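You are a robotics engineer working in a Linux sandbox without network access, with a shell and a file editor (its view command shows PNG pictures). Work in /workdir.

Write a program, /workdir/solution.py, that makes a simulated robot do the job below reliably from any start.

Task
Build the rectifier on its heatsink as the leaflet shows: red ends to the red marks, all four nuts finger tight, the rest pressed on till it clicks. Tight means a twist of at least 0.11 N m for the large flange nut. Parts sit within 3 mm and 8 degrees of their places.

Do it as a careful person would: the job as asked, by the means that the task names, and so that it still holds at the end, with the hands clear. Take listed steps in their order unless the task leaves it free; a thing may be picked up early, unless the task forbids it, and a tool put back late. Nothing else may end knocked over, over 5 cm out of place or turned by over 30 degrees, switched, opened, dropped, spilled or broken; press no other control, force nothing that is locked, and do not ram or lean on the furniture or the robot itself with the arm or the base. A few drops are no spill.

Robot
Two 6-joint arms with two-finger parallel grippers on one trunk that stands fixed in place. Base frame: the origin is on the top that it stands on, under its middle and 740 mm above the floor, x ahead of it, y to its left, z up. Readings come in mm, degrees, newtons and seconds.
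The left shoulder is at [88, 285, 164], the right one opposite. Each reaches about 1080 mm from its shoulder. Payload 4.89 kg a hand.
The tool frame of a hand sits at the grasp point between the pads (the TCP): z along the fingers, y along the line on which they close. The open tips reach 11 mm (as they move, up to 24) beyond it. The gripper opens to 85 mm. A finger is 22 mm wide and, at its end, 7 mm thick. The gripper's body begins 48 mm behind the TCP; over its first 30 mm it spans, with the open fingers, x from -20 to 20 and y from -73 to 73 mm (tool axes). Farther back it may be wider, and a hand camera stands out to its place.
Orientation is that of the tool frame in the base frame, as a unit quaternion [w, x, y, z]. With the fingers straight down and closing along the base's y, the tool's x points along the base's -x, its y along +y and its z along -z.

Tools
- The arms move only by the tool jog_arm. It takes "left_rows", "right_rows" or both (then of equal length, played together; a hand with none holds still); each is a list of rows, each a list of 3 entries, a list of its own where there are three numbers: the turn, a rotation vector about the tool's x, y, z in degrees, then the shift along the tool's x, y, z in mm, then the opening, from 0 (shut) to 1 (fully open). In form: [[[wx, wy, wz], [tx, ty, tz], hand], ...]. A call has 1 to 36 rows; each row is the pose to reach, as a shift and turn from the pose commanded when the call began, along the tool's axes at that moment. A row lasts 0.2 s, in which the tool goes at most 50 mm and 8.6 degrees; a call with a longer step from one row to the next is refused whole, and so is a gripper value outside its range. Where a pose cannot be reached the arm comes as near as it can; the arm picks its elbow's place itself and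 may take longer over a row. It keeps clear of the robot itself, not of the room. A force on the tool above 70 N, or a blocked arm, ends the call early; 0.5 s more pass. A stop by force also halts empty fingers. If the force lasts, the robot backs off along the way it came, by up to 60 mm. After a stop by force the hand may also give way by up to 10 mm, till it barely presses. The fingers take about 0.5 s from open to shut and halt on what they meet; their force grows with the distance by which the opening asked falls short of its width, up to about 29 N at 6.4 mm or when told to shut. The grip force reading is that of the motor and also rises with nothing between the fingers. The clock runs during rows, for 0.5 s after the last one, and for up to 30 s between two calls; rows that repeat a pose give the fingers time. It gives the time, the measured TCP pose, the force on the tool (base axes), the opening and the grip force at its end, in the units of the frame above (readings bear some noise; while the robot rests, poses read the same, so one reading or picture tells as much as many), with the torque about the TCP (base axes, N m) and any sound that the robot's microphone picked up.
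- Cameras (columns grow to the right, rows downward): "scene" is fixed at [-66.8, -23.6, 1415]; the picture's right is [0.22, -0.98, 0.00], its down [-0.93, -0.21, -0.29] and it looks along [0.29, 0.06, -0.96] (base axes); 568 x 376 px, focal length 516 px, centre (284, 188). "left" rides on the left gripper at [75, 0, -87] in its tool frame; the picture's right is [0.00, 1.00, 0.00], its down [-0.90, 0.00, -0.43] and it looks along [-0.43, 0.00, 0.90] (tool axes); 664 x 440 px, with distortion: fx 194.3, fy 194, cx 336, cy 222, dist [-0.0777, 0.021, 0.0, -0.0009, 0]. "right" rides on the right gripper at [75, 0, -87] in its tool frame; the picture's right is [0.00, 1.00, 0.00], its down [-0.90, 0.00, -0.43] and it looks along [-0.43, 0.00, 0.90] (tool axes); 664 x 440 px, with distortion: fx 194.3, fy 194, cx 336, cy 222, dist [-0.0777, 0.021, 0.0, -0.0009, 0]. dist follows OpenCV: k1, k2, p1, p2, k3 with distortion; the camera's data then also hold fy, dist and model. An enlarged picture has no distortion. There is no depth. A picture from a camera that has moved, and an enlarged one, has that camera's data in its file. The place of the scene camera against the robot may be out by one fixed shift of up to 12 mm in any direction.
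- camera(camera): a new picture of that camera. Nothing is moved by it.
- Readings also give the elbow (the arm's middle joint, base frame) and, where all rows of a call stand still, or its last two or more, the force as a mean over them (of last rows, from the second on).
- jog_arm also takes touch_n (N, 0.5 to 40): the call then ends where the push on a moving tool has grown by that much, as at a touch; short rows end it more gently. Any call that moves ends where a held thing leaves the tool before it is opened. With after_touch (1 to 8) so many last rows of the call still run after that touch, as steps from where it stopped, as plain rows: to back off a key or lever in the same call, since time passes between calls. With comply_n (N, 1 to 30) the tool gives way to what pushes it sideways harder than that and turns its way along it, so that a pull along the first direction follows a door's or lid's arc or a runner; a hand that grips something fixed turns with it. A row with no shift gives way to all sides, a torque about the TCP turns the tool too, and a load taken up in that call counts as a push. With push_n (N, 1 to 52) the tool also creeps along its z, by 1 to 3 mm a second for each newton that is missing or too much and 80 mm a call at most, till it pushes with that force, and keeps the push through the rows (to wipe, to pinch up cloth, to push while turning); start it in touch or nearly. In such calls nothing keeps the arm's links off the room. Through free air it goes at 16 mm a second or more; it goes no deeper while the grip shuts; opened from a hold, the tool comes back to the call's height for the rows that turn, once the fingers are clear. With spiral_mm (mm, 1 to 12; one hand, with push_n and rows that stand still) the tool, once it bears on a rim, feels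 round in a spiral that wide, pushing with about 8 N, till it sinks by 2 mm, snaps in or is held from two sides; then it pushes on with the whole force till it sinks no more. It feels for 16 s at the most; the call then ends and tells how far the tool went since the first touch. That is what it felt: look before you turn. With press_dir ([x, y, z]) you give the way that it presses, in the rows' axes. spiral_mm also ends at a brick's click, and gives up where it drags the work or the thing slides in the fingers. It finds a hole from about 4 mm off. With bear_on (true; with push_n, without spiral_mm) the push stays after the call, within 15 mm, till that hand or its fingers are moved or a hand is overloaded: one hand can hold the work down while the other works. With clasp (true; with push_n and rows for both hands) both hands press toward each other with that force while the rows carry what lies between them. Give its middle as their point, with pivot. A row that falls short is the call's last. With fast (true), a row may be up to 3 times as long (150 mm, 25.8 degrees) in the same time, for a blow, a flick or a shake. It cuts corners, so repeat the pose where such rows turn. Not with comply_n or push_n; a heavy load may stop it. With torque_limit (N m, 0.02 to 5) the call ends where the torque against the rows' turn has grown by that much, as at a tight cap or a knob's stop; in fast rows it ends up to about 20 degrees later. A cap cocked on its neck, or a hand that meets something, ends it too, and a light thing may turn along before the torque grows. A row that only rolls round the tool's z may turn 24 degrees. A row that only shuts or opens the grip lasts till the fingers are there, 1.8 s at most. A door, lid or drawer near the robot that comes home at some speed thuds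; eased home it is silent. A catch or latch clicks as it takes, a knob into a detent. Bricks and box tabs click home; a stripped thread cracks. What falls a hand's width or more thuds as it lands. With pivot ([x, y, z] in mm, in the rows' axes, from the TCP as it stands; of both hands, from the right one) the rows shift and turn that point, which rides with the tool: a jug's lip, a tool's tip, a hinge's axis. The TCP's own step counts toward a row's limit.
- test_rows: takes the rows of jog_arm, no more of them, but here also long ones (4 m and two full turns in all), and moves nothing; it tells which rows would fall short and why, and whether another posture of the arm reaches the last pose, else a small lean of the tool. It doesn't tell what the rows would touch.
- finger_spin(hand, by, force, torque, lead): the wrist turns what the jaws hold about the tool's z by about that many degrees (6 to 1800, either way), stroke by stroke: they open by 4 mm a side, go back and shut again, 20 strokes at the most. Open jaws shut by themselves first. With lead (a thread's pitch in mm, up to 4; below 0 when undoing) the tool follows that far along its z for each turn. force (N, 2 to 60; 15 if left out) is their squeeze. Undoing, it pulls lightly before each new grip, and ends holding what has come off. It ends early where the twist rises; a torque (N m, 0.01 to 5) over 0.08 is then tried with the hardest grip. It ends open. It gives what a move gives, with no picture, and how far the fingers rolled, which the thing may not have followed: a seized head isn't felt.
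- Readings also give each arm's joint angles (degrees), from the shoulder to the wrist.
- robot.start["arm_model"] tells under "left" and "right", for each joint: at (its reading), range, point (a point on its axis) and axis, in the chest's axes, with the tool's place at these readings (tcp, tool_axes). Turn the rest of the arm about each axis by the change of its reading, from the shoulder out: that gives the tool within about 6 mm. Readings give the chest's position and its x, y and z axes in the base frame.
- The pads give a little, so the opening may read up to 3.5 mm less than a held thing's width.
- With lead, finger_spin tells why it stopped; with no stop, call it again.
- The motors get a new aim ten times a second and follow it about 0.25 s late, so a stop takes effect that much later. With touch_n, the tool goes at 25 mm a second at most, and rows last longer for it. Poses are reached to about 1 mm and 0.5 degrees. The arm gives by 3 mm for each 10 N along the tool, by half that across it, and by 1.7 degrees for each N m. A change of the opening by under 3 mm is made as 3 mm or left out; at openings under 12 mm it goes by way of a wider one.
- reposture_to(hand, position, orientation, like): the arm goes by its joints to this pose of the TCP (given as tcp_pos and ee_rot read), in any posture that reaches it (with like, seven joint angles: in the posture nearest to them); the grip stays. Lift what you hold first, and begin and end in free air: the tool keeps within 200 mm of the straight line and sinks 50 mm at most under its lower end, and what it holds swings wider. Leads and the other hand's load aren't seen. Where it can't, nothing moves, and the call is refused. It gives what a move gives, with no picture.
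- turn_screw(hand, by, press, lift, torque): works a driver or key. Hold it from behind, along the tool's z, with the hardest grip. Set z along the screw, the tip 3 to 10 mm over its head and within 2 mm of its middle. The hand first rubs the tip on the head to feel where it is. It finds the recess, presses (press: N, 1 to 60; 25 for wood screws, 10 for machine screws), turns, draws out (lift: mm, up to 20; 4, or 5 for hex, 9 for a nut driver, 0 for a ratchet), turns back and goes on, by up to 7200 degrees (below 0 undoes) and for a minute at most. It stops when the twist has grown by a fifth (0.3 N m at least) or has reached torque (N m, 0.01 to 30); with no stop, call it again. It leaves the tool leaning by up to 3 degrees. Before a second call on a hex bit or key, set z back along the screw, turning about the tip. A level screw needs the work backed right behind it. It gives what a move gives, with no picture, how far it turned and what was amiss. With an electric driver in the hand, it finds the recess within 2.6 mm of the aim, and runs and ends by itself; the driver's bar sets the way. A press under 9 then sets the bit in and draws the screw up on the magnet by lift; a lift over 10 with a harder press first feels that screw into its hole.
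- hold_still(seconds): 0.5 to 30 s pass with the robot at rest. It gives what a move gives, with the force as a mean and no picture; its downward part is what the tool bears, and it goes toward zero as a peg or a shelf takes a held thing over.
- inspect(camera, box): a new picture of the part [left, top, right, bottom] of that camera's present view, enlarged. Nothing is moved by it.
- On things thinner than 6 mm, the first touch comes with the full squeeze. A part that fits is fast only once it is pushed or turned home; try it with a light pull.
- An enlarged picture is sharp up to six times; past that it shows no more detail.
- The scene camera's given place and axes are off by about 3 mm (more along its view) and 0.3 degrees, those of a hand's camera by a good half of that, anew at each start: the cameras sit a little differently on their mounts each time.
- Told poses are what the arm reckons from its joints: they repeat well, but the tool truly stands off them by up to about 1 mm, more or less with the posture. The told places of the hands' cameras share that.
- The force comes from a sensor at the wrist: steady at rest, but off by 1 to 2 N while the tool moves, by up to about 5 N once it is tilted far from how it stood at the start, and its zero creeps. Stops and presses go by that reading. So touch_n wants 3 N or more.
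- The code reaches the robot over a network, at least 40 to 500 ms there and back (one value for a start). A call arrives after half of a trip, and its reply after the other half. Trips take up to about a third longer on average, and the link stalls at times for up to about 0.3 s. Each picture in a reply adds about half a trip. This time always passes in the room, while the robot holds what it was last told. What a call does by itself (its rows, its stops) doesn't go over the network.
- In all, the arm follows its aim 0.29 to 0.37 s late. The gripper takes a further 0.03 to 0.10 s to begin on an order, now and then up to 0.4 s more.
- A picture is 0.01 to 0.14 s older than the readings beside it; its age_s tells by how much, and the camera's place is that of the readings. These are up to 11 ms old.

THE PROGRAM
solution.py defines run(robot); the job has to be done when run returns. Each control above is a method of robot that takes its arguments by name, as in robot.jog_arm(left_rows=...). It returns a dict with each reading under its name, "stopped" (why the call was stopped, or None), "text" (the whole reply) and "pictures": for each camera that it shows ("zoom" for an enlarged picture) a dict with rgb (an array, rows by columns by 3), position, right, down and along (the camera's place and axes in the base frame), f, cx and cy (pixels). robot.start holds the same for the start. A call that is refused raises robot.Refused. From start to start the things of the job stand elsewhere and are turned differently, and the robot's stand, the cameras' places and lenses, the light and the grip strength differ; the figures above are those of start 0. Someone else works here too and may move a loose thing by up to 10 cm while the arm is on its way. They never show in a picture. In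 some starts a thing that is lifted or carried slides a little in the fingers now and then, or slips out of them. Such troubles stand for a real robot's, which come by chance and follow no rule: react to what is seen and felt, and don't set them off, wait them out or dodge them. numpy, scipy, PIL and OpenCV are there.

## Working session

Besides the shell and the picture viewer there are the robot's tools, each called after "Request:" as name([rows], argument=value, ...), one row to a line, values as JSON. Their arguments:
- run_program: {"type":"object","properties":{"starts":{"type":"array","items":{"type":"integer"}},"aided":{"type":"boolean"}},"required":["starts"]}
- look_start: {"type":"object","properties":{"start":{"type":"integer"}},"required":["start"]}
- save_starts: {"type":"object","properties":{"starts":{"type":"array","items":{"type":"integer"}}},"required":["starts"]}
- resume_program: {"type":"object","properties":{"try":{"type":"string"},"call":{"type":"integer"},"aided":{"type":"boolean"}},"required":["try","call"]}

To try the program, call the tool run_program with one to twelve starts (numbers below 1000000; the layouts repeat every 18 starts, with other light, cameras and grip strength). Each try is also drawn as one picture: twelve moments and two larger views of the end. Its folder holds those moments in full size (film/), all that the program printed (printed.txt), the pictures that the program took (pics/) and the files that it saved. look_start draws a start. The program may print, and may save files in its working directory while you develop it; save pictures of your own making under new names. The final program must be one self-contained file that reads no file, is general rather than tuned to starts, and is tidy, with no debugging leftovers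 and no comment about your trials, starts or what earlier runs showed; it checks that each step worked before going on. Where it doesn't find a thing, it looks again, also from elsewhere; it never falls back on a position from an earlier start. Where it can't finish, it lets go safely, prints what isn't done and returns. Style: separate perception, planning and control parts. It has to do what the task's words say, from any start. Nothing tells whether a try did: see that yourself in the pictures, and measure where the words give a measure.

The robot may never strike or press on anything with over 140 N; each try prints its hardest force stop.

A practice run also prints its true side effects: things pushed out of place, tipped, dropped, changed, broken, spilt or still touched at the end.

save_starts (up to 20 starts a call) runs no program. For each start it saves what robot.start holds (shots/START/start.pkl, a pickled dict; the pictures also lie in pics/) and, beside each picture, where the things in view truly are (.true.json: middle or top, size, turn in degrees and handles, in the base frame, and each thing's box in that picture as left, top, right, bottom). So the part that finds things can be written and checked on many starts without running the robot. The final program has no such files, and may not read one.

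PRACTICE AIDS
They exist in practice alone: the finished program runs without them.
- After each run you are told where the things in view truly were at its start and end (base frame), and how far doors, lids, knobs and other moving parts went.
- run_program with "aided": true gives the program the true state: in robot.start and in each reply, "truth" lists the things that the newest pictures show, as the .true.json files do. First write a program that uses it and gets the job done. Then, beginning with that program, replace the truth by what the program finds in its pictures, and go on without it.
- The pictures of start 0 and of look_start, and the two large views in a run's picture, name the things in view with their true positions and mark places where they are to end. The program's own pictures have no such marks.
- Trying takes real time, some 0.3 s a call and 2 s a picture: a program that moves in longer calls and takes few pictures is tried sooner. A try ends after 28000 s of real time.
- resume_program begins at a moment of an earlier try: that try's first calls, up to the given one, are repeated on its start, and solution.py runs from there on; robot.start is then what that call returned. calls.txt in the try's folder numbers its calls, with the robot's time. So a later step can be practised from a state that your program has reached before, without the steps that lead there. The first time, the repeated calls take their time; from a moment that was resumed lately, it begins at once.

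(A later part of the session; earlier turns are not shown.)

```bash
cd /workdir; cat src/50_job.py
```

```text
# ======================================================================================
# The job
# ======================================================================================

FIRST_LOOKS = (("right", -40), ("left", 240), ("right", -180), ("left", 80))
ATTEMPTS, LOOKS, PATIENCE = 30, 9, 900.0
PUSH, FIRM_PUSH, TIGHT = 28.0, 40.0, 0.18
MISHAPS = (Setback, ArithmeticError, LookupError, ValueError, cv2.error)


class Progress:
    """How far the part of a step has come: whether it is `laid` in its place and `fast` there,
    and how often it has been pressed or turned anew."""

    def __init__(self):
        self.laid, self.fast, self.efforts = False, False, 0


class Job:
    """Fits the parts step by step, and checks each before it goes on."""

    def __init__(self, robot):
        self.crew, self.bench, self.progress = Crew(robot), None, Progress()
        self.lookouts, self.bearings = [], itertools.count(0, 75)

    @property
    def arm(self):
        return self.crew.arm

    def planner(self):
        self.crew.room = known_room(self.bench)
        return Planner(self.bench, self.crew.linkages, self.arm.side, self.arm.posture)

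    def run(self):
        try:
            self.persist("the heatsink", self.find_heatsink)
            self.persist("the survey", self.survey)
            for step in STEPS[self.bench.done:]:
                self.persist(step.name, functools.partial(self.attempt, step))
                self.bench.done, self.progress = self.bench.done + 1, Progress()
                print(f"{step.name}: done")
        except Setback as setback:
            undone = STEPS[self.bench.done if self.bench else 0:]
            print(f"Giving up ({setback}). Not done: {', '.join(step.name for step in undone)}.")
        self.withdraw()

    def persist(self, name, action):
        """Repeats an action till it tells that it is done, but not for ever."""
        deadline = self.crew.clock + PATIENCE
        for _ in range(ATTEMPTS):
            try:
                self.recover()
                if action():
                    return
            except MISHAPS as mishap:
                print(f"{name}: {mishap}")
            if self.crew.clock > deadline:
                break
        raise Setback(f"{name} did not work out")

    def recover(self):
        """Leaves the hand empty and in free air."""
        arm = self.arm
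        if arm.holding:
            self.put_back()
        elif arm.hold:
            self.bench.lose(arm.hold.kind, apply(arm.load, arm.hold.kind.shape.middle))
            arm.hold = None
        if self.bench:
            if arm.hand == 0 and arm.width > 1:
                arm.open_to(arm.width + 8)
            self.crew.back_out()

    def withdraw(self):
        for _ in range(4):
            try:
                self.recover()
                self.crew.park()
                return
            except MISHAPS as mishap:
                print(f"While withdrawing: {mishap}")

    # ---- Looking round

    def plan_view(self, low, high, tiles):
        views = [self.arm.look(), *(self.arm.look_at(tile, 6) for tile in tiles)]
        return PlanView(views, low, high, 0.7)

    def find_heatsink(self):
        self.crew.raise_hands()
        for side, y in FIRST_LOOKS:
            self.crew.use(side)
            self.arm.set_opening(FULL_OPENING)
            self.crew.go(pose((275, y, LOOKOUT_HEIGHT), pointing_down(0)))
            plan = self.plan_view(*tiles_over(np.array([(100, y - 340, 0), (500, y + 420, 0)], float), np.ones(2)))
            fit = Finder(plan, self.crew.spheres()).heatsink(0)
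            if fit:
                self.bench = Bench(fit.pose)
                self.take_in(plan)
                return True
        raise Setback("it is not in sight")

    def take_in(self, plan, tumbled=()):
        """Enters what a plan view shows."""
        bench, spheres = self.bench, self.crew.spheres()
        finder = Finder(plan, spheres, bench.fixtures()[:1 + bench.done])
        bench.leaflet_finder.add(finder)
        bench.leaflet = bench.leaflet_finder.best()
        if bench.leaflet is not None:
            finder.block_out(LEAFLET, bench.leaflet, 3.0)
        finder.keep_to(bench.outline)
        bench.loose = [thing for thing in bench.loose if not finder.misses(thing)]
        for thing in finder.parts([kind for kind in KINDS if bench.left(kind)], tumbled):
            bench.add(thing)
        bench.riddles = [riddle for riddle in bench.riddles if not finder.shows(riddle[2])] + finder.riddles
        seen = in_sight(plan, spheres, hand_cover(plan) + bench.fixtures()[:1], bench.cells)
        bench.looks[seen & finder.shows(bench.cells)] += 1

    def look_round(self, tumbled=()):
        """One more look from where most is seen of what is still wanted."""
        side, tool = best_lookout(self.planner(), self.crew.lenses, self.lookouts[-8:])
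        self.lookouts.append(tool)
        self.crew.use(side)
        self.arm.set_opening(FULL_OPENING)
        self.crew.go(tool)
        seen = in_sight(self.arm.predicted_view(tool), self.crew.spheres(), [], self.bench.cells)
        self.take_in(self.plan_view(*tiles_over(self.bench.cells[seen], self.bench.wanted()[seen])), tumbled)

    def survey(self):
        """Looks round till all is found, or nearly all of the bench has been seen."""
        bench = self.bench
        for _ in range(LOOKS):
            complete = bench.leaflet is not None and all(len(bench.known(kind)) == kind.count for kind in KINDS)
            if complete or len(self.lookouts) >= 4:
                break
            self.look_round()
        return True

    def search(self, kind, spot, reach):
        """Looks from two sides for a part that may lie in any pose near a spot. Tells whether it is there."""
        bench, searches = self.bench, []
        side, tools = best_stands(self.planner(), self.crew.lenses, spot, reach, next(self.bearings))
        self.crew.use(side)
        self.arm.set_opening(FULL_OPENING)
        for tool in tools:
            self.crew.go(tool)
            view = self.arm.look_at(spot + np.c_[circle(reach), np.zeros(24)], 0.5 * kind.shape.radius)
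            align(view, bench)
            searches.append(Search(view, self.crew.spheres(), bench, kind, spot, reach))
        stray = find_stray(searches)
        if stray:
            bench.add(stray)
        return stray in bench.loose

    def find(self, kind):
        """The loose parts of a kind to choose from. It looks round first where none is known well,
        or where something has been stirred up; in between it searches where one may have got to."""
        bench = self.bench
        for look in range(LOOKS):
            known = [thing for thing in bench.known(kind) if thing.quality > 0.62 - 0.06 * max(0, look - 3)]
            if known and not (bench.stirred and (look == 0 or look < 3 and len(known) < bench.left(kind))):
                bench.stirred = False
                return ([thing for thing in known if thing.stray]
                        or [thing for thing in known if thing.quality > known[0].quality - 0.2])
            if look in (1, 3) and kind in bench.lost:
                self.search(kind, (bench.heatsink[:3, 3] if look == 1 else bench.lost[kind]) + 12 * Z, 115)
            elif look in (3, 5, 7) and (spot := bench.next_riddle(kind)) is not None:
                self.search(kind, spot, 30)
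            else:
                self.look_round({*bench.lost, kind} if look > 1 else {*bench.lost})
        raise Setback(f"no {kind.name} is in sight")

    # ---- Taking and setting down

    def attempt(self, step):
        """Gets on with a step. Tells whether its part is fitted."""
        if not self.progress.laid:
            self.fetch(step)
        return self.progress.laid and (self.progress.fast or self.secure(step))

    def fetch(self, step):
        """Takes a part to its place, or else makes that easier for the next attempt."""
        thing, move = self.choose(self.find(step.kind), step)
        self.approach(thing, move)
        if not (thing.stray or self.look_closely(thing)):
            return
        if thing.kind is step.kind:
            thing, move = self.choose([thing], step)
            if thing.kind is not step.kind:
                return
            self.approach(thing, move)
        with self.noting(move.side, thing.pose @ move.hold.tool):
            self.take(thing, move)
        with self.noting(move.side, move.goal @ move.hold.tool):
            if move.final:
                self.install(step, inverse(self.bench.place(step)) @ move.goal)
            else:
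                self.set_down(move.goal, move.hold)

    @contextlib.contextmanager
    def noting(self, side, tool):
        """Notes where an arm fails, so that the next plan goes another way."""
        try:
            yield
        except Setback as setback:
            self.bench.mishaps += [(side, tool)] * setback.weight
            raise

    def choose(self, things, step):
        planner = self.planner()
        for plan in (planner.direct, planner.relay):
            moves = [(thing, move) for thing in things if (move := plan(thing, step))]
            if moves:
                return min(moves, key=lambda pair: pair[1].cost)
        neighbour, move = planner.clear_away(things[0])
        if move is None:
            self.reconsider(things[0])
            raise Setback(f"no way to take the {step.kind.name}")
        return neighbour, move

    def reconsider(self, thing):
        """Searches for a part that may not lie as it seemed to. Tells whether it is there."""
        self.bench.remove(thing)
        found = self.search(thing.kind, thing.middle, 30)
        if not found:
            self.bench.refute(thing)
        return found

    def approach(self, thing, move):
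        with self.noting(move.side, thing.pose @ move.hold.tool):
            self.crew.use(move.side, move.parking)
            self.arm.set_opening(move.opening)
            self.crew.go_before(thing.pose @ move.hold.tool)

    def look_closely(self, thing):
        """Makes sure of a part from above. Tells whether it plainly rests there; if not, it is
        searched for, and the next attempt starts from what that shows."""
        bench, kind = self.bench, thing.kind
        rivals = [other for other in KINDS if other.colour == kind.colour and bench.left(other)]
        tumbled = rivals if kind in bench.lost or thing.pose[2, 2] < 0.9 else []
        seen = examine(self.arm.look_at(thing.hull, 35), thing, rivals, tumbled, self.crew.spheres(),
                       bench.fixtures())
        if seen and seen.kind is not kind:
            bench.refute(thing)
            bench.add(seen)
        elif seen and seen.quality > 0.72 and (seen.pose[2, 2] > 0.98 or not kind.unsteady):
            thing.pose, thing.quality = seen.pose, max(seen.quality, 0.8)
            return True
        elif not self.reconsider(thing) and seen:
            bench.add(Thing(kind, seen.pose, seen.quality + 0.1, stray=True))
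        return False

    def take(self, thing, move):
        arm, hold = self.arm, move.hold
        tool = thing.pose @ hold.tool
        over = tip_reach(move.opening) - apply(inverse(hold.tool), hold.grip.patch)[:, 2].min() + 16
        arm.move(tool @ pose(-Z * over))
        fit = fit_lying(arm.look_at(thing.hull, 6), thing, self.bench.cover())
        if fit.share < 0.45:
            self.bench.refute(thing)
            raise Setback(f"the {thing.kind.name} has moved")
        thing.pose = fit.pose
        tool = thing.pose @ hold.tool
        arm.move(tool @ pose(-Z * (over - 4)))
        if arm.feel(tool, 7.0, 5.0) and gap(arm.tool, tool)[0] > 2.5:
            self.bench.suspect(thing.middle, 130)
            raise Setback(f"the fingers met something beside the {thing.kind.name}", 1)
        arm.open_to(0)
        slip = inverse(tool) @ arm.tool
        arm.hold = Hold(thing.kind, hold.grip, hold.tool @ pose(slip[:3, 3] * (1, 0, 1)))
        if not arm.holding:
            arm.hold = None
            arm.open_to(move.opening)
            raise Setback(f"the fingers did not close on the {thing.kind.name}", 1)
        self.bench.remove(thing)
        self.crew.back_out(40)
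        self.check_hold(self.look_at_load())

    def look_at_load(self, also=np.zeros((0, 3)), margin=6):
        arm = self.arm
        return arm.look_at(np.vstack([apply(arm.load, arm.hold.kind.shape.hull), also]), margin)

    def check_hold(self, view):
        """Measures how the part sits in the fingers."""
        arm, hold = self.arm, self.arm.hold
        fit = fit_held(view, hold.kind, inverse(hold.tool))
        if fit.share < 0.3:
            raise Setback(f"the {hold.kind.name} is not seen in the fingers as it should be")
        arm.hold = Hold(hold.kind, hold.grip, inverse(fit.pose) @ view.tool)

    def put_back(self):
        """Lays the part in the hand on a free spot, however it hangs."""
        arm = self.arm
        with contextlib.suppress(Setback):
            self.check_hold(self.look_at_load(margin=20))
        self.crew.back_out()
        goal = self.planner().unload(arm.side, self.crew.parking, arm.hold, arm.load)
        with self.noting(arm.side, goal @ arm.hold.tool):
            self.set_down(goal, arm.hold, anyway=True)

    def set_down(self, goal, planned, anyway=False):
        """Lowers the part till it touches. Where that comes too early, it lets go only `anyway`.
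        A part that has swung out of the planned hold is left to swing back as it touches."""
        arm, kind, tool = self.arm, planned.kind, goal @ self.arm.hold.tool
        if gap(arm.hold.tool, planned.tool)[1] > 15 or not self.crew.has_room(tool):
            tool = goal @ planned.tool
        self.crew.go_over(tool)
        if not anyway:
            lowest = apply(tool @ inverse(arm.hold.tool), kind.shape.hull)[:, 2].min()
            arm.move(shifted(tool, Z * (34 - lowest)))
        arm.feel(shifted(tool, -Z * 6), step=5.0)
        early = arm.tool[2, 3] > tool[2, 3] + 9
        if early and not anyway:
            self.bench.suspect(goal[:3, 3], 100)
            raise Setback("the spot for the part is not free")
        if early or angle_between(settled(kind, goal[2, :3]), goal[2, :3]) > 9:
            self.bench.lose(kind, goal[:3, 3])
        else:
            self.bench.loose.append(Thing(kind, goal, 0.95))
        self.let_go()

    def let_go(self):
        arm = self.arm
        width, arm.hold = arm.hold.grip.width, None
        arm.open_to(width + 10)
        self.crew.back_out(60)

    # ---- Fitting

    def install(self, step, variant):
        """Puts the held part in its place; `variant` is its turn there, where that is free."""
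        arm, bench = self.arm, self.bench

        def aim(height):
            return shifted(bench.place(step) @ variant @ arm.hold.tool, Z * height)

        self.check_upright(step, aim(0))
        self.crew.go_over(aim(0))
        self.locate_work(arm.look_at(apply(bench.heatsink, HEATSINK.hull)), 4.0)
        self.check_hold(self.look_at_load())
        self.check_upright(step, aim(0))
        arm.move(aim(step.entry + 6))
        for _ in range(3):
            view = self.look_at_load(apply(bench.place(step), step.kind.shape.hull), 20)
            self.check_hold(view)
            self.locate_work(view, 1.5)
            self.check_upright(step, aim(0))
            miss = gap(arm.tool, aim(step.entry + 6))
            arm.move(aim(step.entry + 6))
            if miss[0] < 1.5 and miss[1] < 1:
                break
        {"click": self.click_home, "lay": self.lay_on, "screw": self.screw_on}[step.fastening](step, aim)

    def locate_work(self, view, distance):
        arm, bench = self.arm, self.bench
        covers = bench.fitted_nuts()
        if arm.hold:
            covers.append((arm.hold.kind.shape, view.tool @ inverse(arm.hold.tool)))
        fit = fit_work(view, bench.done, bench.heatsink, covers, distance)
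        if fit.share > 0.35:
            bench.heatsink = fit.pose
        return fit.share > 0.35

    def check_upright(self, step, tool):
        """A part has to be taken anew if it has slid too far to be fitted with the tool at a pose."""
        hold = self.arm.hold
        tip = apply(hold.tool, Z * tip_reach(hold.grip.width)) - hold.grip.middle
        if (angle_between(hold.tool[:3, 2], -Z) > (4 if step.kind is NUT else 10) or tip[2] > 0
                or step.kind is NUT and np.linalg.norm(tip[:2]) > 1.8 or not self.crew.has_room(tool)):
            raise Setback(f"the {step.kind.name} has slid in the fingers")

    def click_home(self, step, aim):
        arm, progress = self.arm, self.progress
        arm.move(aim(step.entry + 3))
        progress.fast = arm.press(PUSH, 3, spiral_mm=3)
        if not progress.fast and (not arm.holding or arm.tool[2, 3] - aim(0)[2, 3] > min(step.entry - 2, 5)):
            raise Setback("it does not go in")
        progress.laid = True
        self.let_go()

    def lay_on(self, step, aim):
        arm = self.arm
        arm.feel(aim(-3), step=2.0)
        if arm.tool[2, 3] - aim(0)[2, 3] > 3.5:
            raise Setback("it does not go over the studs")
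        self.progress.laid = True
        self.let_go()

    def screw_on(self, step, aim):
        """Starts the nut on its thread, and tries that with a light pull before the fingers open."""
        arm = self.arm
        if not arm.feel(aim(step.entry - 4), step=1.5):
            raise Setback("it did not meet the stud")
        arm.twist(45, arm.load[:3, 3], 4.0)
        height = arm.tool[2, 3]
        if not arm.feel(shifted(arm.aim, Z * 5), step=1.0) or arm.tool[2, 3] > height + 1.5:
            raise Setback("its thread did not catch")
        self.progress.laid, arm.hold = True, None
        arm.press(4.0)
        self.tighten(step.entry - 1.2)

    def tighten(self, travel):
        """Spins the nut down. It is fast if the twist rises once it has gone down that far."""
        rolled, stop = 0.0, None
        while not stop and rolled < 360 * (travel + 5) / PITCH:
            angle, stop = self.arm.spin(1800, TIGHT)
            rolled += max(angle, 100)
        self.progress.fast = "torque asked" in (stop or "") and rolled > 360 * travel / PITCH
        if self.arm.width < 19:
            self.arm.open_to(23)
        self.crew.back_out(60)

    def secure(self, step):
        """Looks at a part that is laid in its place, and makes it fast. Tells whether it is."""
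        progress, rise = self.progress, self.check_placed(step)
        if step.fastening == "lay" or step.fastening == "click" and progress.efforts > 1 and rise < 1:
            return True
        progress.efforts += 1
        if step.fastening == "click":
            self.press_home(step)
        else:
            self.turn_anew(step, rise)
        return progress.fast

    def check_placed(self, step):
        """Looks whether the part is in its place. Gives how far it stands above its seat."""
        arm, bench = self.arm, self.bench
        view = arm.look_at(apply(bench.place(step), step.kind.shape.hull), 20)
        self.locate_work(view, 4.0)
        place, middle = bench.place(step), step.kind.shape.middle
        fit = fit_placed(view, step.kind, place, bench.fitted())
        *miss, rise = apply(fit.pose, middle) - apply(place, middle)
        if (fit.share < 0.35 or math.hypot(*miss) > 2.5 or angle_between(fit.pose[:3, 2], Z) > 5
                or rise > (2.5 if step.fastening == "lay" else 8.0)):
            self.progress = Progress()
            bench.lose(step.kind, place[:3, 3])
            raise Setback("it does not sit in its place")
        return rise

    def press_home(self, step):
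        """Presses on the part with the finger tips, astride the tab where that comes through."""
        arm, opening = self.arm, 8 if step.kind is SENSOR else 0
        tool = self.planner().working_pose(arm.side, self.crew.parking, step, step.press, opening)
        arm.set_opening(opening)
        self.crew.go_before(tool)
        arm.move(shifted(tool, Z * 9))
        self.progress.fast = arm.press(FIRM_PUSH, 10)
        self.crew.back_out(60)

    def turn_anew(self, step, rise):
        """Takes a new grip on a nut that stands on its stud, and tightens it."""
        arm, opening = self.arm, 24
        tool = self.planner().working_pose(arm.side, self.crew.parking, step, rise + 4.5, opening)
        arm.set_opening(opening)
        self.crew.go_before(tool)
        arm.move(shifted(tool, Z * 20))
        arm.feel(tool, 7.0)
        self.tighten(rise - 1.2)


def run(robot):
    Job(robot).run()
```

```bash
cd /workdir; cat src/20_view.py src/22_fit.py src/24_plan.py src/27_measure.py src/28_bench.py
```

```text
# ======================================================================================
# Perception: pictures, colours and the fitting of shapes
# ======================================================================================

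class View:
    """One picture and its camera. `mount` corrects the told place of the camera."""

    def __init__(self, picture, mount=None, tool=None, opening=None):
        self.rgb = np.ascontiguousarray(picture["rgb"])
        self.height, self.width = self.rgb.shape[:2]
        axes = np.array([picture["right"], picture["down"], picture["along"]], float).T
        self.told = pose(picture["position"], Rotation.from_matrix(axes).as_matrix())
        self.mount = np.eye(4) if mount is None else mount
        self.focal = np.array([picture["f"], picture.get("fy", picture["f"])], float)
        self.centre = np.array([picture["cx"], picture["cy"]], float) - 0.5
        self.distortion = picture.get("dist")
        self.tool, self.opening = tool, opening
        self.smooth = cv2.GaussianBlur(self.rgb.astype(np.float32), (0, 0), 0.8)

    @property
    def camera(self):
        return self.told @ self.mount

    @property
    def eye(self):
        return self.camera[:3, 3]

    def project(self, points):
        local = apply(inverse(self.camera), points)
        flat = local[..., :2] / np.maximum(local[..., 2:], 1.0)
        if self.distortion is not None:
            flat = distort(flat, self.distortion)
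        return flat * self.focal + self.centre

    def ray(self, pixels):
        flat = (np.asarray(pixels, float) - self.centre) / self.focal
        if self.distortion is not None:
            seen = flat.copy()
            for _ in range(12):
                flat = flat + 0.7 * (seen - distort(flat, self.distortion))
        return np.concatenate([flat, np.ones_like(flat[..., :1])], -1) @ self.camera[:3, :3].T

    def on_level(self, pixels, z):
        """The points at height z that show at these pixels."""
        ray = self.ray(pixels)
        return self.eye + ray * (z - self.eye[2]) / np.minimum(ray[..., 2:], -1e-6)

    def contains(self, pixels, margin=0):
        return ((pixels >= margin) & (pixels <= np.array([self.width, self.height]) - 1 - margin)).all(-1)

    def scale(self, point):
        """Pixels per mm at a point."""
        return self.focal[0] / max(apply(inverse(self.camera), point)[2], 1.0)


def distort(flat, coefficients):
    k1, k2, p1, p2, k3 = coefficients
    x, y = flat[..., 0], flat[..., 1]
    r2 = np.minimum(x * x + y * y, 9.0)
    gain = 1 + r2 * (k1 + r2 * (k2 + r2 * k3))
    return np.stack([x * gain + 2 * p1 * x * y + p2 * (r2 + 2 * x * x),
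                     y * gain + p1 * (r2 + 2 * y * y) + 2 * p2 * x * y], -1)


def lookup(image, pixels):
    """Bilinear values of an image at pixels of shape (rows, columns, 2)."""
    return cv2.remap(image, pixels.astype(np.float32), None, cv2.INTER_LINEAR,
                     borderMode=cv2.BORDER_REPLICATE)


class EdgeMatch:
    """The edges of a shape at a pose, paired with the nearest edges of one picture."""

    def __init__(self, view, shape, where, reach, covers=()):
        self.view = view
        index = shape.visible(apply(inverse(where), view.eye))
        points = apply(where, shape.points[index])
        pixels = view.project(points)
        keep = view.contains(pixels, 3)
        for cover, cover_pose in covers:
            back = inverse(cover_pose)
            keep[keep] = ~cover.hides(apply(back, points[keep]), apply(back, view.eye))
        self.index, self.points, pixels = index[keep], points[keep], pixels[keep]
        self.count = len(self.index)
        self.offset = self.strength = np.zeros(0)
        self.normals = self.targets = np.zeros((0, 2))
        if not self.count:
            return
        ahead = view.project(self.points + 0.2 * shape.tangents[self.index] @ where[:3, :3].T)
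        along = unit(ahead - pixels)
        self.normals = np.c_[-along[:, 1], along[:, 0]]
        self.offset, self.strength = self._search(pixels, along, reach)
        self.targets = pixels + self.offset[:, None] * self.normals

    def _search(self, pixels, along, reach):
        steps = np.arange(-math.ceil(reach) - 2, math.ceil(reach) + 3)
        line = pixels[:, None] + steps[:, None] * self.normals[:, None]
        profile = np.mean([lookup(self.view.smooth, line + k * along[:, None])
                           for k in (-2, 0, 2)], 0)
        slope = np.linalg.norm(profile[:, 2:] - profile[:, :-2], axis=2)
        level = profile.mean(2)
        before, peak, after = slope[:, :-2], slope[:, 1:-1], slope[:, 2:]
        contrast = peak / (level[:, 2:-2] + 40.0)
        steps = steps[2:-2]
        merit = (np.sqrt(np.minimum(contrast, 0.25)) * ((peak >= before) & (peak > after))
                 * (contrast > 0.03) * np.exp(-0.5 * (steps / (0.6 * reach + 0.5)) ** 2))
        rows, best = np.arange(len(pixels)), merit.argmax(1)
        before, peak, after = before[rows, best], peak[rows, best], after[rows, best]
        fine = 0.5 * (after - before) / np.maximum(2 * peak - before - after, 1e-6)
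        strength = np.clip(contrast[rows, best] / 0.15, 0, 1) * (merit[rows, best] > 0)
        return steps[best] + np.clip(fine, -0.5, 0.5), strength

    def weights(self, reach):
        return self.strength * np.clip(1 - (self.offset / (1.2 * reach)) ** 2, 0, 1) ** 2

    def gradients(self):
        """How each pixel moves along its normal as its point moves in the camera's frame."""
        local = apply(inverse(self.view.camera), self.points)
        depth = local[:, 2:]
        sideways = self.normals * self.view.focal / depth
        return local, np.c_[sideways, -(sideways * local[:, :2] / depth).sum(1)]

    def pose_jacobian(self, pivot):
        push = self.gradients()[1] @ self.view.camera[:3, :3].T
        return np.c_[push, np.radians(np.cross(self.points - pivot, push))]

    def mount_jacobian(self):
        local, push = self.gradients()
        return -np.c_[push, np.radians(np.cross(local, push))]


def nudged(where, step, pivot):
    """A pose shifted by step[:3] and turned by step[3:] about the pivot."""
    rotation = turn(step[3:])
    return pose(pivot + step[:3] + rotation @ (where[:3, 3] - pivot), rotation @ where[:3, :3])


EDGE_WEIGHT = 0.15
FINE_REACHES = (8, 6, 4, 3, 2, 2)


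class Fit:
    """A fitted pose, with the share of the shape's visible edges that the pictures bear out."""

    def __init__(self, where, matches):
        self.pose = where
        self.count = sum(match.count for match in matches)
        good = sum(((np.abs(m.offset) < 1.2) & (m.strength > 0.2)).sum() for m in matches)
        self.share = good / max(self.count, 1)


def spread(shifts, turns, axes=np.eye(3)):
    """Information matrix of a pose known to within these shifts and turns along the axes."""
    both = np.kron(np.eye(2), axes)
    return both @ np.diag(1 / np.square(np.r_[shifts, turns])) @ both.T


def fit_pose(views, shape, start, information, reaches=FINE_REACHES, covers=None, prior=None):
    """Moves a shape till its edges lie on those of the pictures. `information` tells how well
    `prior` (or the start) is known; `covers` gives for a view what may hide the shape."""
    where, prior = start, start if prior is None else prior
    for reach in (*reaches, None):
        matches = [EdgeMatch(view, shape, where, reach or 2, covers(view) if covers else ())
                   for view in views]
        pivot = apply(where, shape.middle)
        error = np.r_[pivot - apply(prior, shape.middle), turn_vector(where[:3, :3] @ prior[:3, :3].T)]
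        normal, pull = information.copy(), -information @ error
        for match in matches:
            if match.count:
                jacobian = match.pose_jacobian(pivot)
                weights = match.weights(reach or 2) * EDGE_WEIGHT / max(1, (reach or 2) / 3) ** 2
                normal += jacobian.T @ (jacobian * weights[:, None])
                pull += jacobian.T @ (weights * match.offset)
        if reach is None:
            return Fit(where, matches)
        where = nudged(where, np.linalg.solve(normal, pull), pivot)


def fit_mount(views):
    """How the camera truly sits on its hand, from pictures of the hand's own pads: the correction
    of its told place, and the share of the pads' edges that bear it out."""
    known, fits = np.diag(1 / np.square([2.5] * 3 + [0.1] * 3)), []
    pads = [pads_shape(view.opening) for view in views]
    starts = itertools.product((0, -1.5, 1.5, -3, 3), (0, -2.5, 2.5), (0, -3.5, 3.5))
    for start in sorted(starts, key=lambda start: np.linalg.norm(np.divide(start, (1.5, 2, 3)))):
        mount = np.r_[start, 0.0, 0, 0]
        for reach in (20, 14, 9, 6, 4, 3, 2, 2):
            normal, pull, matches = known.copy(), -known @ mount, []
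            for view, shape in zip(views, pads):
                view.mount = pose(mount[:3], turn(mount[3:]))
                matches.append(EdgeMatch(view, shape, view.tool, reach))
                jacobian = matches[-1].mount_jacobian()
                weights = matches[-1].weights(reach) * EDGE_WEIGHT / max(1, reach / 3) ** 2 / len(views)
                normal += jacobian.T @ (jacobian * weights[:, None])
                pull += jacobian.T @ (weights * matches[-1].offset)
            mount = mount + np.linalg.solve(normal, pull)
        fits.append(Fit(pose(mount[:3], turn(mount[3:])), matches))
        if fits[-1].share > 0.86:
            break
    return max(fits, key=lambda fit: fit.share)


def reaches_for(view, point, distance):
    """Falling widths of search, in pixels, that find edges up to a distance in mm away."""
    widest = max(distance * view.scale(point), 4.0)
    return (*np.geomspace(widest, 2, math.ceil(math.log(widest / 2, 1.45)) + 1), 2)


def hand_cover(view):
    """The gripper that carries a view's camera, as something that hides what lies behind."""
    if view.tool is None:
        return []
    return [(fingers_shape(round(view.opening)), view.tool)]


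@functools.lru_cache(maxsize=None)
def fingers_shape(width):
    solids = hand_shape(width).solids
    return Shape(solids[:1] + solids[3:], spacing=50.0)


class PlanView(View):
    """Pictures taken from one place, joined into one that looks straight down on a part of the
    bench. The first picture takes in all the others and sets their brightness."""

    def __init__(self, views, low, high, pixel_size):
        first = views[0]
        columns, rows = np.ceil((np.asarray(high) - low) / pixel_size).astype(int)
        super().__init__({"rgb": np.zeros((rows, columns, 3), np.float32), "position": first.eye,
                          "right": X, "down": -Y, "along": -Z, "f": first.eye[2] / pixel_size,
                          "cx": (first.eye[0] - low[0]) / pixel_size,
                          "cy": (high[1] - first.eye[1]) / pixel_size},
                         tool=first.tool, opening=first.opening)
        self.pixel_size = pixel_size
        coarse = self.on_level(8.0 * pixel_grid(columns // 8 + 2, rows // 8 + 2), 0.0)
        fine = pixel_grid(columns, rows) / 8
        total = np.zeros((rows, columns), np.float32)
        for view in views:
            pixels = lookup(view.project(coarse).astype(np.float32), fine)
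            colours = lookup(view.rgb.astype(np.float32), pixels)
            inside = np.minimum(pixels, np.float32([view.width - 1, view.height - 1]) - pixels)
            weight = np.clip(np.minimum(inside[..., 0], inside[..., 1]) / 12, 0, 1)
            samples = colours[::6, ::6]
            if view is first:
                reference, weight = samples, weight * 1e-3
            else:
                usable = ((weight[::6, ::6] > 0) & (np.minimum(samples, reference).min(2) > 35)
                          & (np.maximum(samples, reference).max(2) < 240))
                if usable.any():
                    colours = colours * np.median(reference[usable] / samples[usable], 0)
            self.rgb += colours * weight[..., None]
            total += weight
        self.rgb /= np.maximum(total, 1e-9)[..., None]
        self.smooth = cv2.GaussianBlur(self.rgb, (0, 0), 0.8)
        self.seen = total > 0


def pixel_grid(columns, rows):
    return np.dstack(np.meshgrid(np.arange(columns, dtype=np.float32), np.arange(rows, dtype=np.float32)))


def fill(image, pixels, value):
    """Paints the convex outline of some pixels."""
    corners = cv2.convexHull(np.round(np.clip(pixels, -2e4, 2e4) * 8).astype(np.int32))
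    cv2.fillConvexPoly(image, corners, value, shift=3)


def grown(mask, pixels):
    return cv2.dilate(mask.astype(np.uint8), np.ones((2 * pixels + 1,) * 2, np.uint8)) > 0


def bench_colour(rgb, usable):
    """The colour of the bare bench at every pixel, shadows and all."""
    small = cv2.resize(rgb, None, fx=0.125, fy=0.125, interpolation=cv2.INTER_AREA)
    usable = cv2.resize(usable.astype(np.float32), small.shape[1::-1], interpolation=cv2.INTER_AREA) > 0.9
    logs = np.log(small + 4)
    tint = logs - logs.mean(2, keepdims=True)
    usable &= (np.abs(tint).max(2) < 0.25) & (small.min(2) > 25) & (small.max(2) < 250)
    if not usable.any():
        return np.full_like(rgb, 128)
    samples = np.c_[tint[usable] / 0.025, logs[usable].mean(1) / 0.25]
    tried = samples[::len(samples) // 60 + 1]
    centre = tried[np.argmax((np.linalg.norm(tried[:, None] - samples, axis=2) < 1).sum(1))]
    usable &= np.linalg.norm(tint / 0.025 - centre[:3], axis=2) < 2.6
    field = np.broadcast_to(np.median(logs[usable], 0), logs.shape)
    for blur, tolerance in ((14, 0.7), (6, 0.3), (3, 0.14)):
        weight = (usable & (np.abs((logs - field).mean(2)) < tolerance)).astype(np.float32)
        field = field + (cv2.GaussianBlur((logs - field) * weight[..., None], (0, 0), blur)
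                         / (cv2.GaussianBlur(weight, (0, 0), blur)[..., None] + 0.02))
    return cv2.resize(np.exp(field) - 4, rgb.shape[1::-1], interpolation=cv2.INTER_LINEAR)


def examine(view, thing, kinds, tumbled, spheres, fixtures):
    """The part of one of these kinds that a close picture shows where a thing is expected, or None."""
    corners = view.on_level(view.project(thing.hull), 0.0)[:, :2]
    plan = PlanView([view], corners.min(0) - 40, corners.max(0) + 40,
                    max(0.2, (np.ptp(corners, axis=0).max() + 80) / 500))
    finder = Finder(plan, spheres, fixtures)
    found = [finder.refine(thing.kind, thing.pose), *finder.parts(kinds, tumbled)]
    near = [other for other in found if np.linalg.norm(other.middle - thing.middle) < thing.kind.shape.radius + 15]
    best = max(near, key=lambda other: other.quality + 0.04 * (other.pose[2, 2] > 0.9))
    return best if best.quality > LEAST_FIND + 0.05 else None


def fit_lying(view, thing, work):
    """The fit of a loose part whose pose is nearly known; the work may hide some of it."""
    rise, tilt = (1.0, 1.0) if thing.stray or thing.kind.unsteady else (0.3, 0.2)
    information = spread((1.5, 1.5, rise), (tilt, tilt, 2.0 if thing.kind.period or thing.stray else 0.01))
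    return fit_pose([view], thing.kind.shape, thing.pose, information,
                    reaches_for(view, thing.middle, 2.5), lambda view: hand_cover(view) + work)


def fit_held(view, kind, held):
    """The fit of a part between the fingers. It may have slid or turned in the plane of the pads."""
    expected, axes = view.tool @ held, view.tool[:3, :3]
    pivot = apply(view.tool, Z * 18)
    reaches = reaches_for(view, pivot, 2.0)
    steady = fit_pose([view], kind.shape, expected, spread((0.8, 0.5, 0.6), (0.5, 0.7, 0.5), axes),
                      reaches, hand_cover)
    if steady.share > 0.7:
        return steady
    loose, best = spread((3, 0.5, 3), (1, 8, 0.7), axes), steady
    for swing in (0, 12, 24, 36, 48, 60, 75, 90):
        fits = [fit_pose([view], kind.shape, nudged(expected, np.r_[axes @ (x, 0, z), axes[:, 1] * angle], pivot),
                         loose, reaches, hand_cover)
                for x in (0, -4, 4) for z in (0, 4, 9) for angle in {swing, -swing}]
        best = max(best, *fits, key=lambda fit: fit.share)
        if swing and best.share > 0.52:
            break
    return best if best.share > steady.share + 0.1 else steady


def fit_work(view, done, heatsink, covers, distance):
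    """The fit of the heatsink with the parts on it, known to within a distance."""
    return fit_pose([view], assembly_shape(done), heatsink,
                    spread((distance / 2, distance / 2, 0.4), (0.1, 0.1, distance / 6)),
                    reaches_for(view, heatsink[:3, 3], distance), lambda view: hand_cover(view) + covers)


def align(view, bench):
    """Corrects the place of a picture's camera by the work, where enough of that shows in it."""
    fit = fit_work(view, bench.done, bench.heatsink, bench.fitted_nuts(), 4.0)
    if fit.share > 0.35 and fit.count > 500:
        view.mount = inverse(view.told) @ bench.heatsink @ inverse(fit.pose) @ view.camera


def fit_placed(view, kind, place, others):
    """The fit of a part that should sit in its place."""
    yaw = {0: 0.01, 60: 20.0}.get(kind.period, 1.5)
    starts = [place]
    if kind is NUT:
        starts = [place @ pose(Z * rise, turn(Z * angle)) for angle in (0, 20, 40) for rise in (0, 3, 6.5)]
    return max((fit_pose([view], kind.shape, start, spread((0.8, 0.8, 1.5), (1, 1, yaw)),
                         reaches_for(view, place[:3, 3], 2.5), lambda view: hand_cover(view) + others)
                for start in starts), key=lambda fit: fit.share)


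class Bench:
    """What is known of the work place: the heatsink, the leaflet, the loose things, how many
    steps are done, and how often each cell of the bench has been looked at."""

    def __init__(self, heatsink):
        self.origin = self.heatsink = heatsink
        self.leaflet_finder, self.leaflet = LeafletFinder(heatsink), None
        self.loose, self.refuted, self.lost, self.done = [], [], {}, 0
        self.mishaps, self.riddles, self.searched, self.stirred = [], [], [], False
        x, y = np.meshgrid(np.arange(-600, 521, 20.0), np.arange(-360, 401, 20.0))
        outside = (np.abs(x) > 112) | (np.abs(y) > 82)
        self.cells = apply(heatsink, np.c_[x[outside], y[outside], np.full(outside.sum(), -HEATSINK_TOP)])
        self.odds = np.where((np.abs(x + 10) < 450) & (y > -300) & (y < 240), 1.0, 0.05)[outside]
        self.looks = np.zeros(len(self.cells))

    @property
    def outline(self):
        """The part of the bench that belongs to this job."""
        return apply(self.origin, np.c_[oblong(1260, 790, -115, 25), np.full(4, -HEATSINK_TOP)])

    def place(self, step):
        return self.heatsink @ step.place

    def fitted(self):
        return [(step.kind.shape, self.place(step)) for step in STEPS[:self.done]]

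    def fitted_nuts(self):
        return [(shape, where) for shape, where in self.fitted() if shape is NUT.shape]

    def cover(self):
        """The work as something that hides what lies behind it, but not what lies on it."""
        return [(assembly_shape(self.done), shifted(self.heatsink, -Z * 3))]

    def overlap(self, shape, where):
        """How deep a shape at a pose would reach into the bench or what stays on it."""
        return -min(apply(where, shape.hull)[:, 2].min(),
                    *(shape_gap(shape, where, other, there, 1.0) for other, there in self.fixtures()))

    def fixtures(self):
        """The things that stay where they are, as (shape, pose)."""
        leaflet = [] if self.leaflet is None else [(LEAFLET, self.leaflet)]
        return [(HEATSINK_BODY, self.heatsink), *self.fitted(), *leaflet]

    def left(self, kind):
        """How many things of a kind are still loose."""
        return kind.count - sum(step.kind is kind for step in STEPS[:self.done])

    def known(self, kind):
        """The likeliest finds of a kind, no more than there can be."""
        things = sorted((thing for thing in self.loose if thing.kind is kind), key=lambda t: -t.quality)
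        return things[:self.left(kind)]

    def obstacles(self, but=None):
        return self.fixtures() + [(kind.shape, thing.pose) for kind in KINDS
                                  for thing in self.known(kind) if thing is not but]

    def add(self, thing):
        """Takes in a find, unless a better one stands in the same spot."""
        thing.quality -= 0.1 * sum(kind is thing.kind and np.linalg.norm(spot - thing.middle) < 15
                                   for kind, spot in self.refuted)
        rivals = [other for other in self.loose if np.linalg.norm((other.middle - thing.middle)[:2])
                  < (0.4 * thing.kind.shape.radius + 8 if other.kind.colour == thing.kind.colour else 9)
                  and (other.kind is LINK_REST) == (thing.kind is LINK_REST)]
        if all(thing.quality > other.quality - 0.03 for other in rivals):
            self.loose = [other for other in self.loose if other not in rivals] + [thing]

    def remove(self, thing):
        """A thing has left its spot, so what it hid has not been seen."""
        self.loose = [other for other in self.loose if other is not thing]
        under = apply(inverse(thing.pose), self.cells) - thing.kind.shape.middle
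        self.looks[(np.abs(under) < (thing.kind.shape.high - thing.kind.shape.low) / 2 + 12).all(1)] = 0

    def suspect(self, spot, radius):
        """Something may have turned up near a spot."""
        near = np.linalg.norm(self.cells[:, :2] - spot[:2], axis=1) < radius
        self.looks[near], self.stirred = -1, True

    def refute(self, thing):
        """A thing is not as it was seen: it may lie nearby, and a like find counts for less."""
        self.remove(thing)
        self.refuted.append((thing.kind, thing.middle))
        self.suspect(thing.middle, 130)

    def lose(self, kind, spot):
        """A part has got away near a spot, and may lie any way up."""
        self.lost[kind] = spot * (1, 1, 0)
        self.suspect(spot, 150)

    def next_riddle(self, kind):
        """The spot, not yet searched, of the unexplained patch that is most like a part, or None."""
        size = np.prod((kind.shape.high - kind.shape.low)[:2])
        taken = [spot for other, spot in self.searched if other is kind]
        taken += [thing.middle for thing in self.loose if thing.quality > CLEAR_FIND and thing.kind.grips]
        riddles = [(abs(math.log(area / size)), spot) for colour, area, spot in self.riddles
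                   if colour == kind.colour and all(np.linalg.norm(spot - other) > 25 for other in taken)]
        unlikeness, spot = min(riddles, key=lambda riddle: riddle[0], default=(math.inf, None))
        if unlikeness > 1.5:
            return None
        self.searched.append((kind, spot))
        return spot

    def mishaps_near(self, side, tool):
        """How often an arm has already failed at about this pose."""
        return sum(side == other and max(np.divide(gap(tool, there), (12, 12))) < 1
                   for other, there in self.mishaps)

    def wanted(self):
        """How much is to be gained from a look at each cell."""
        return self.odds * 0.12 ** self.looks
```

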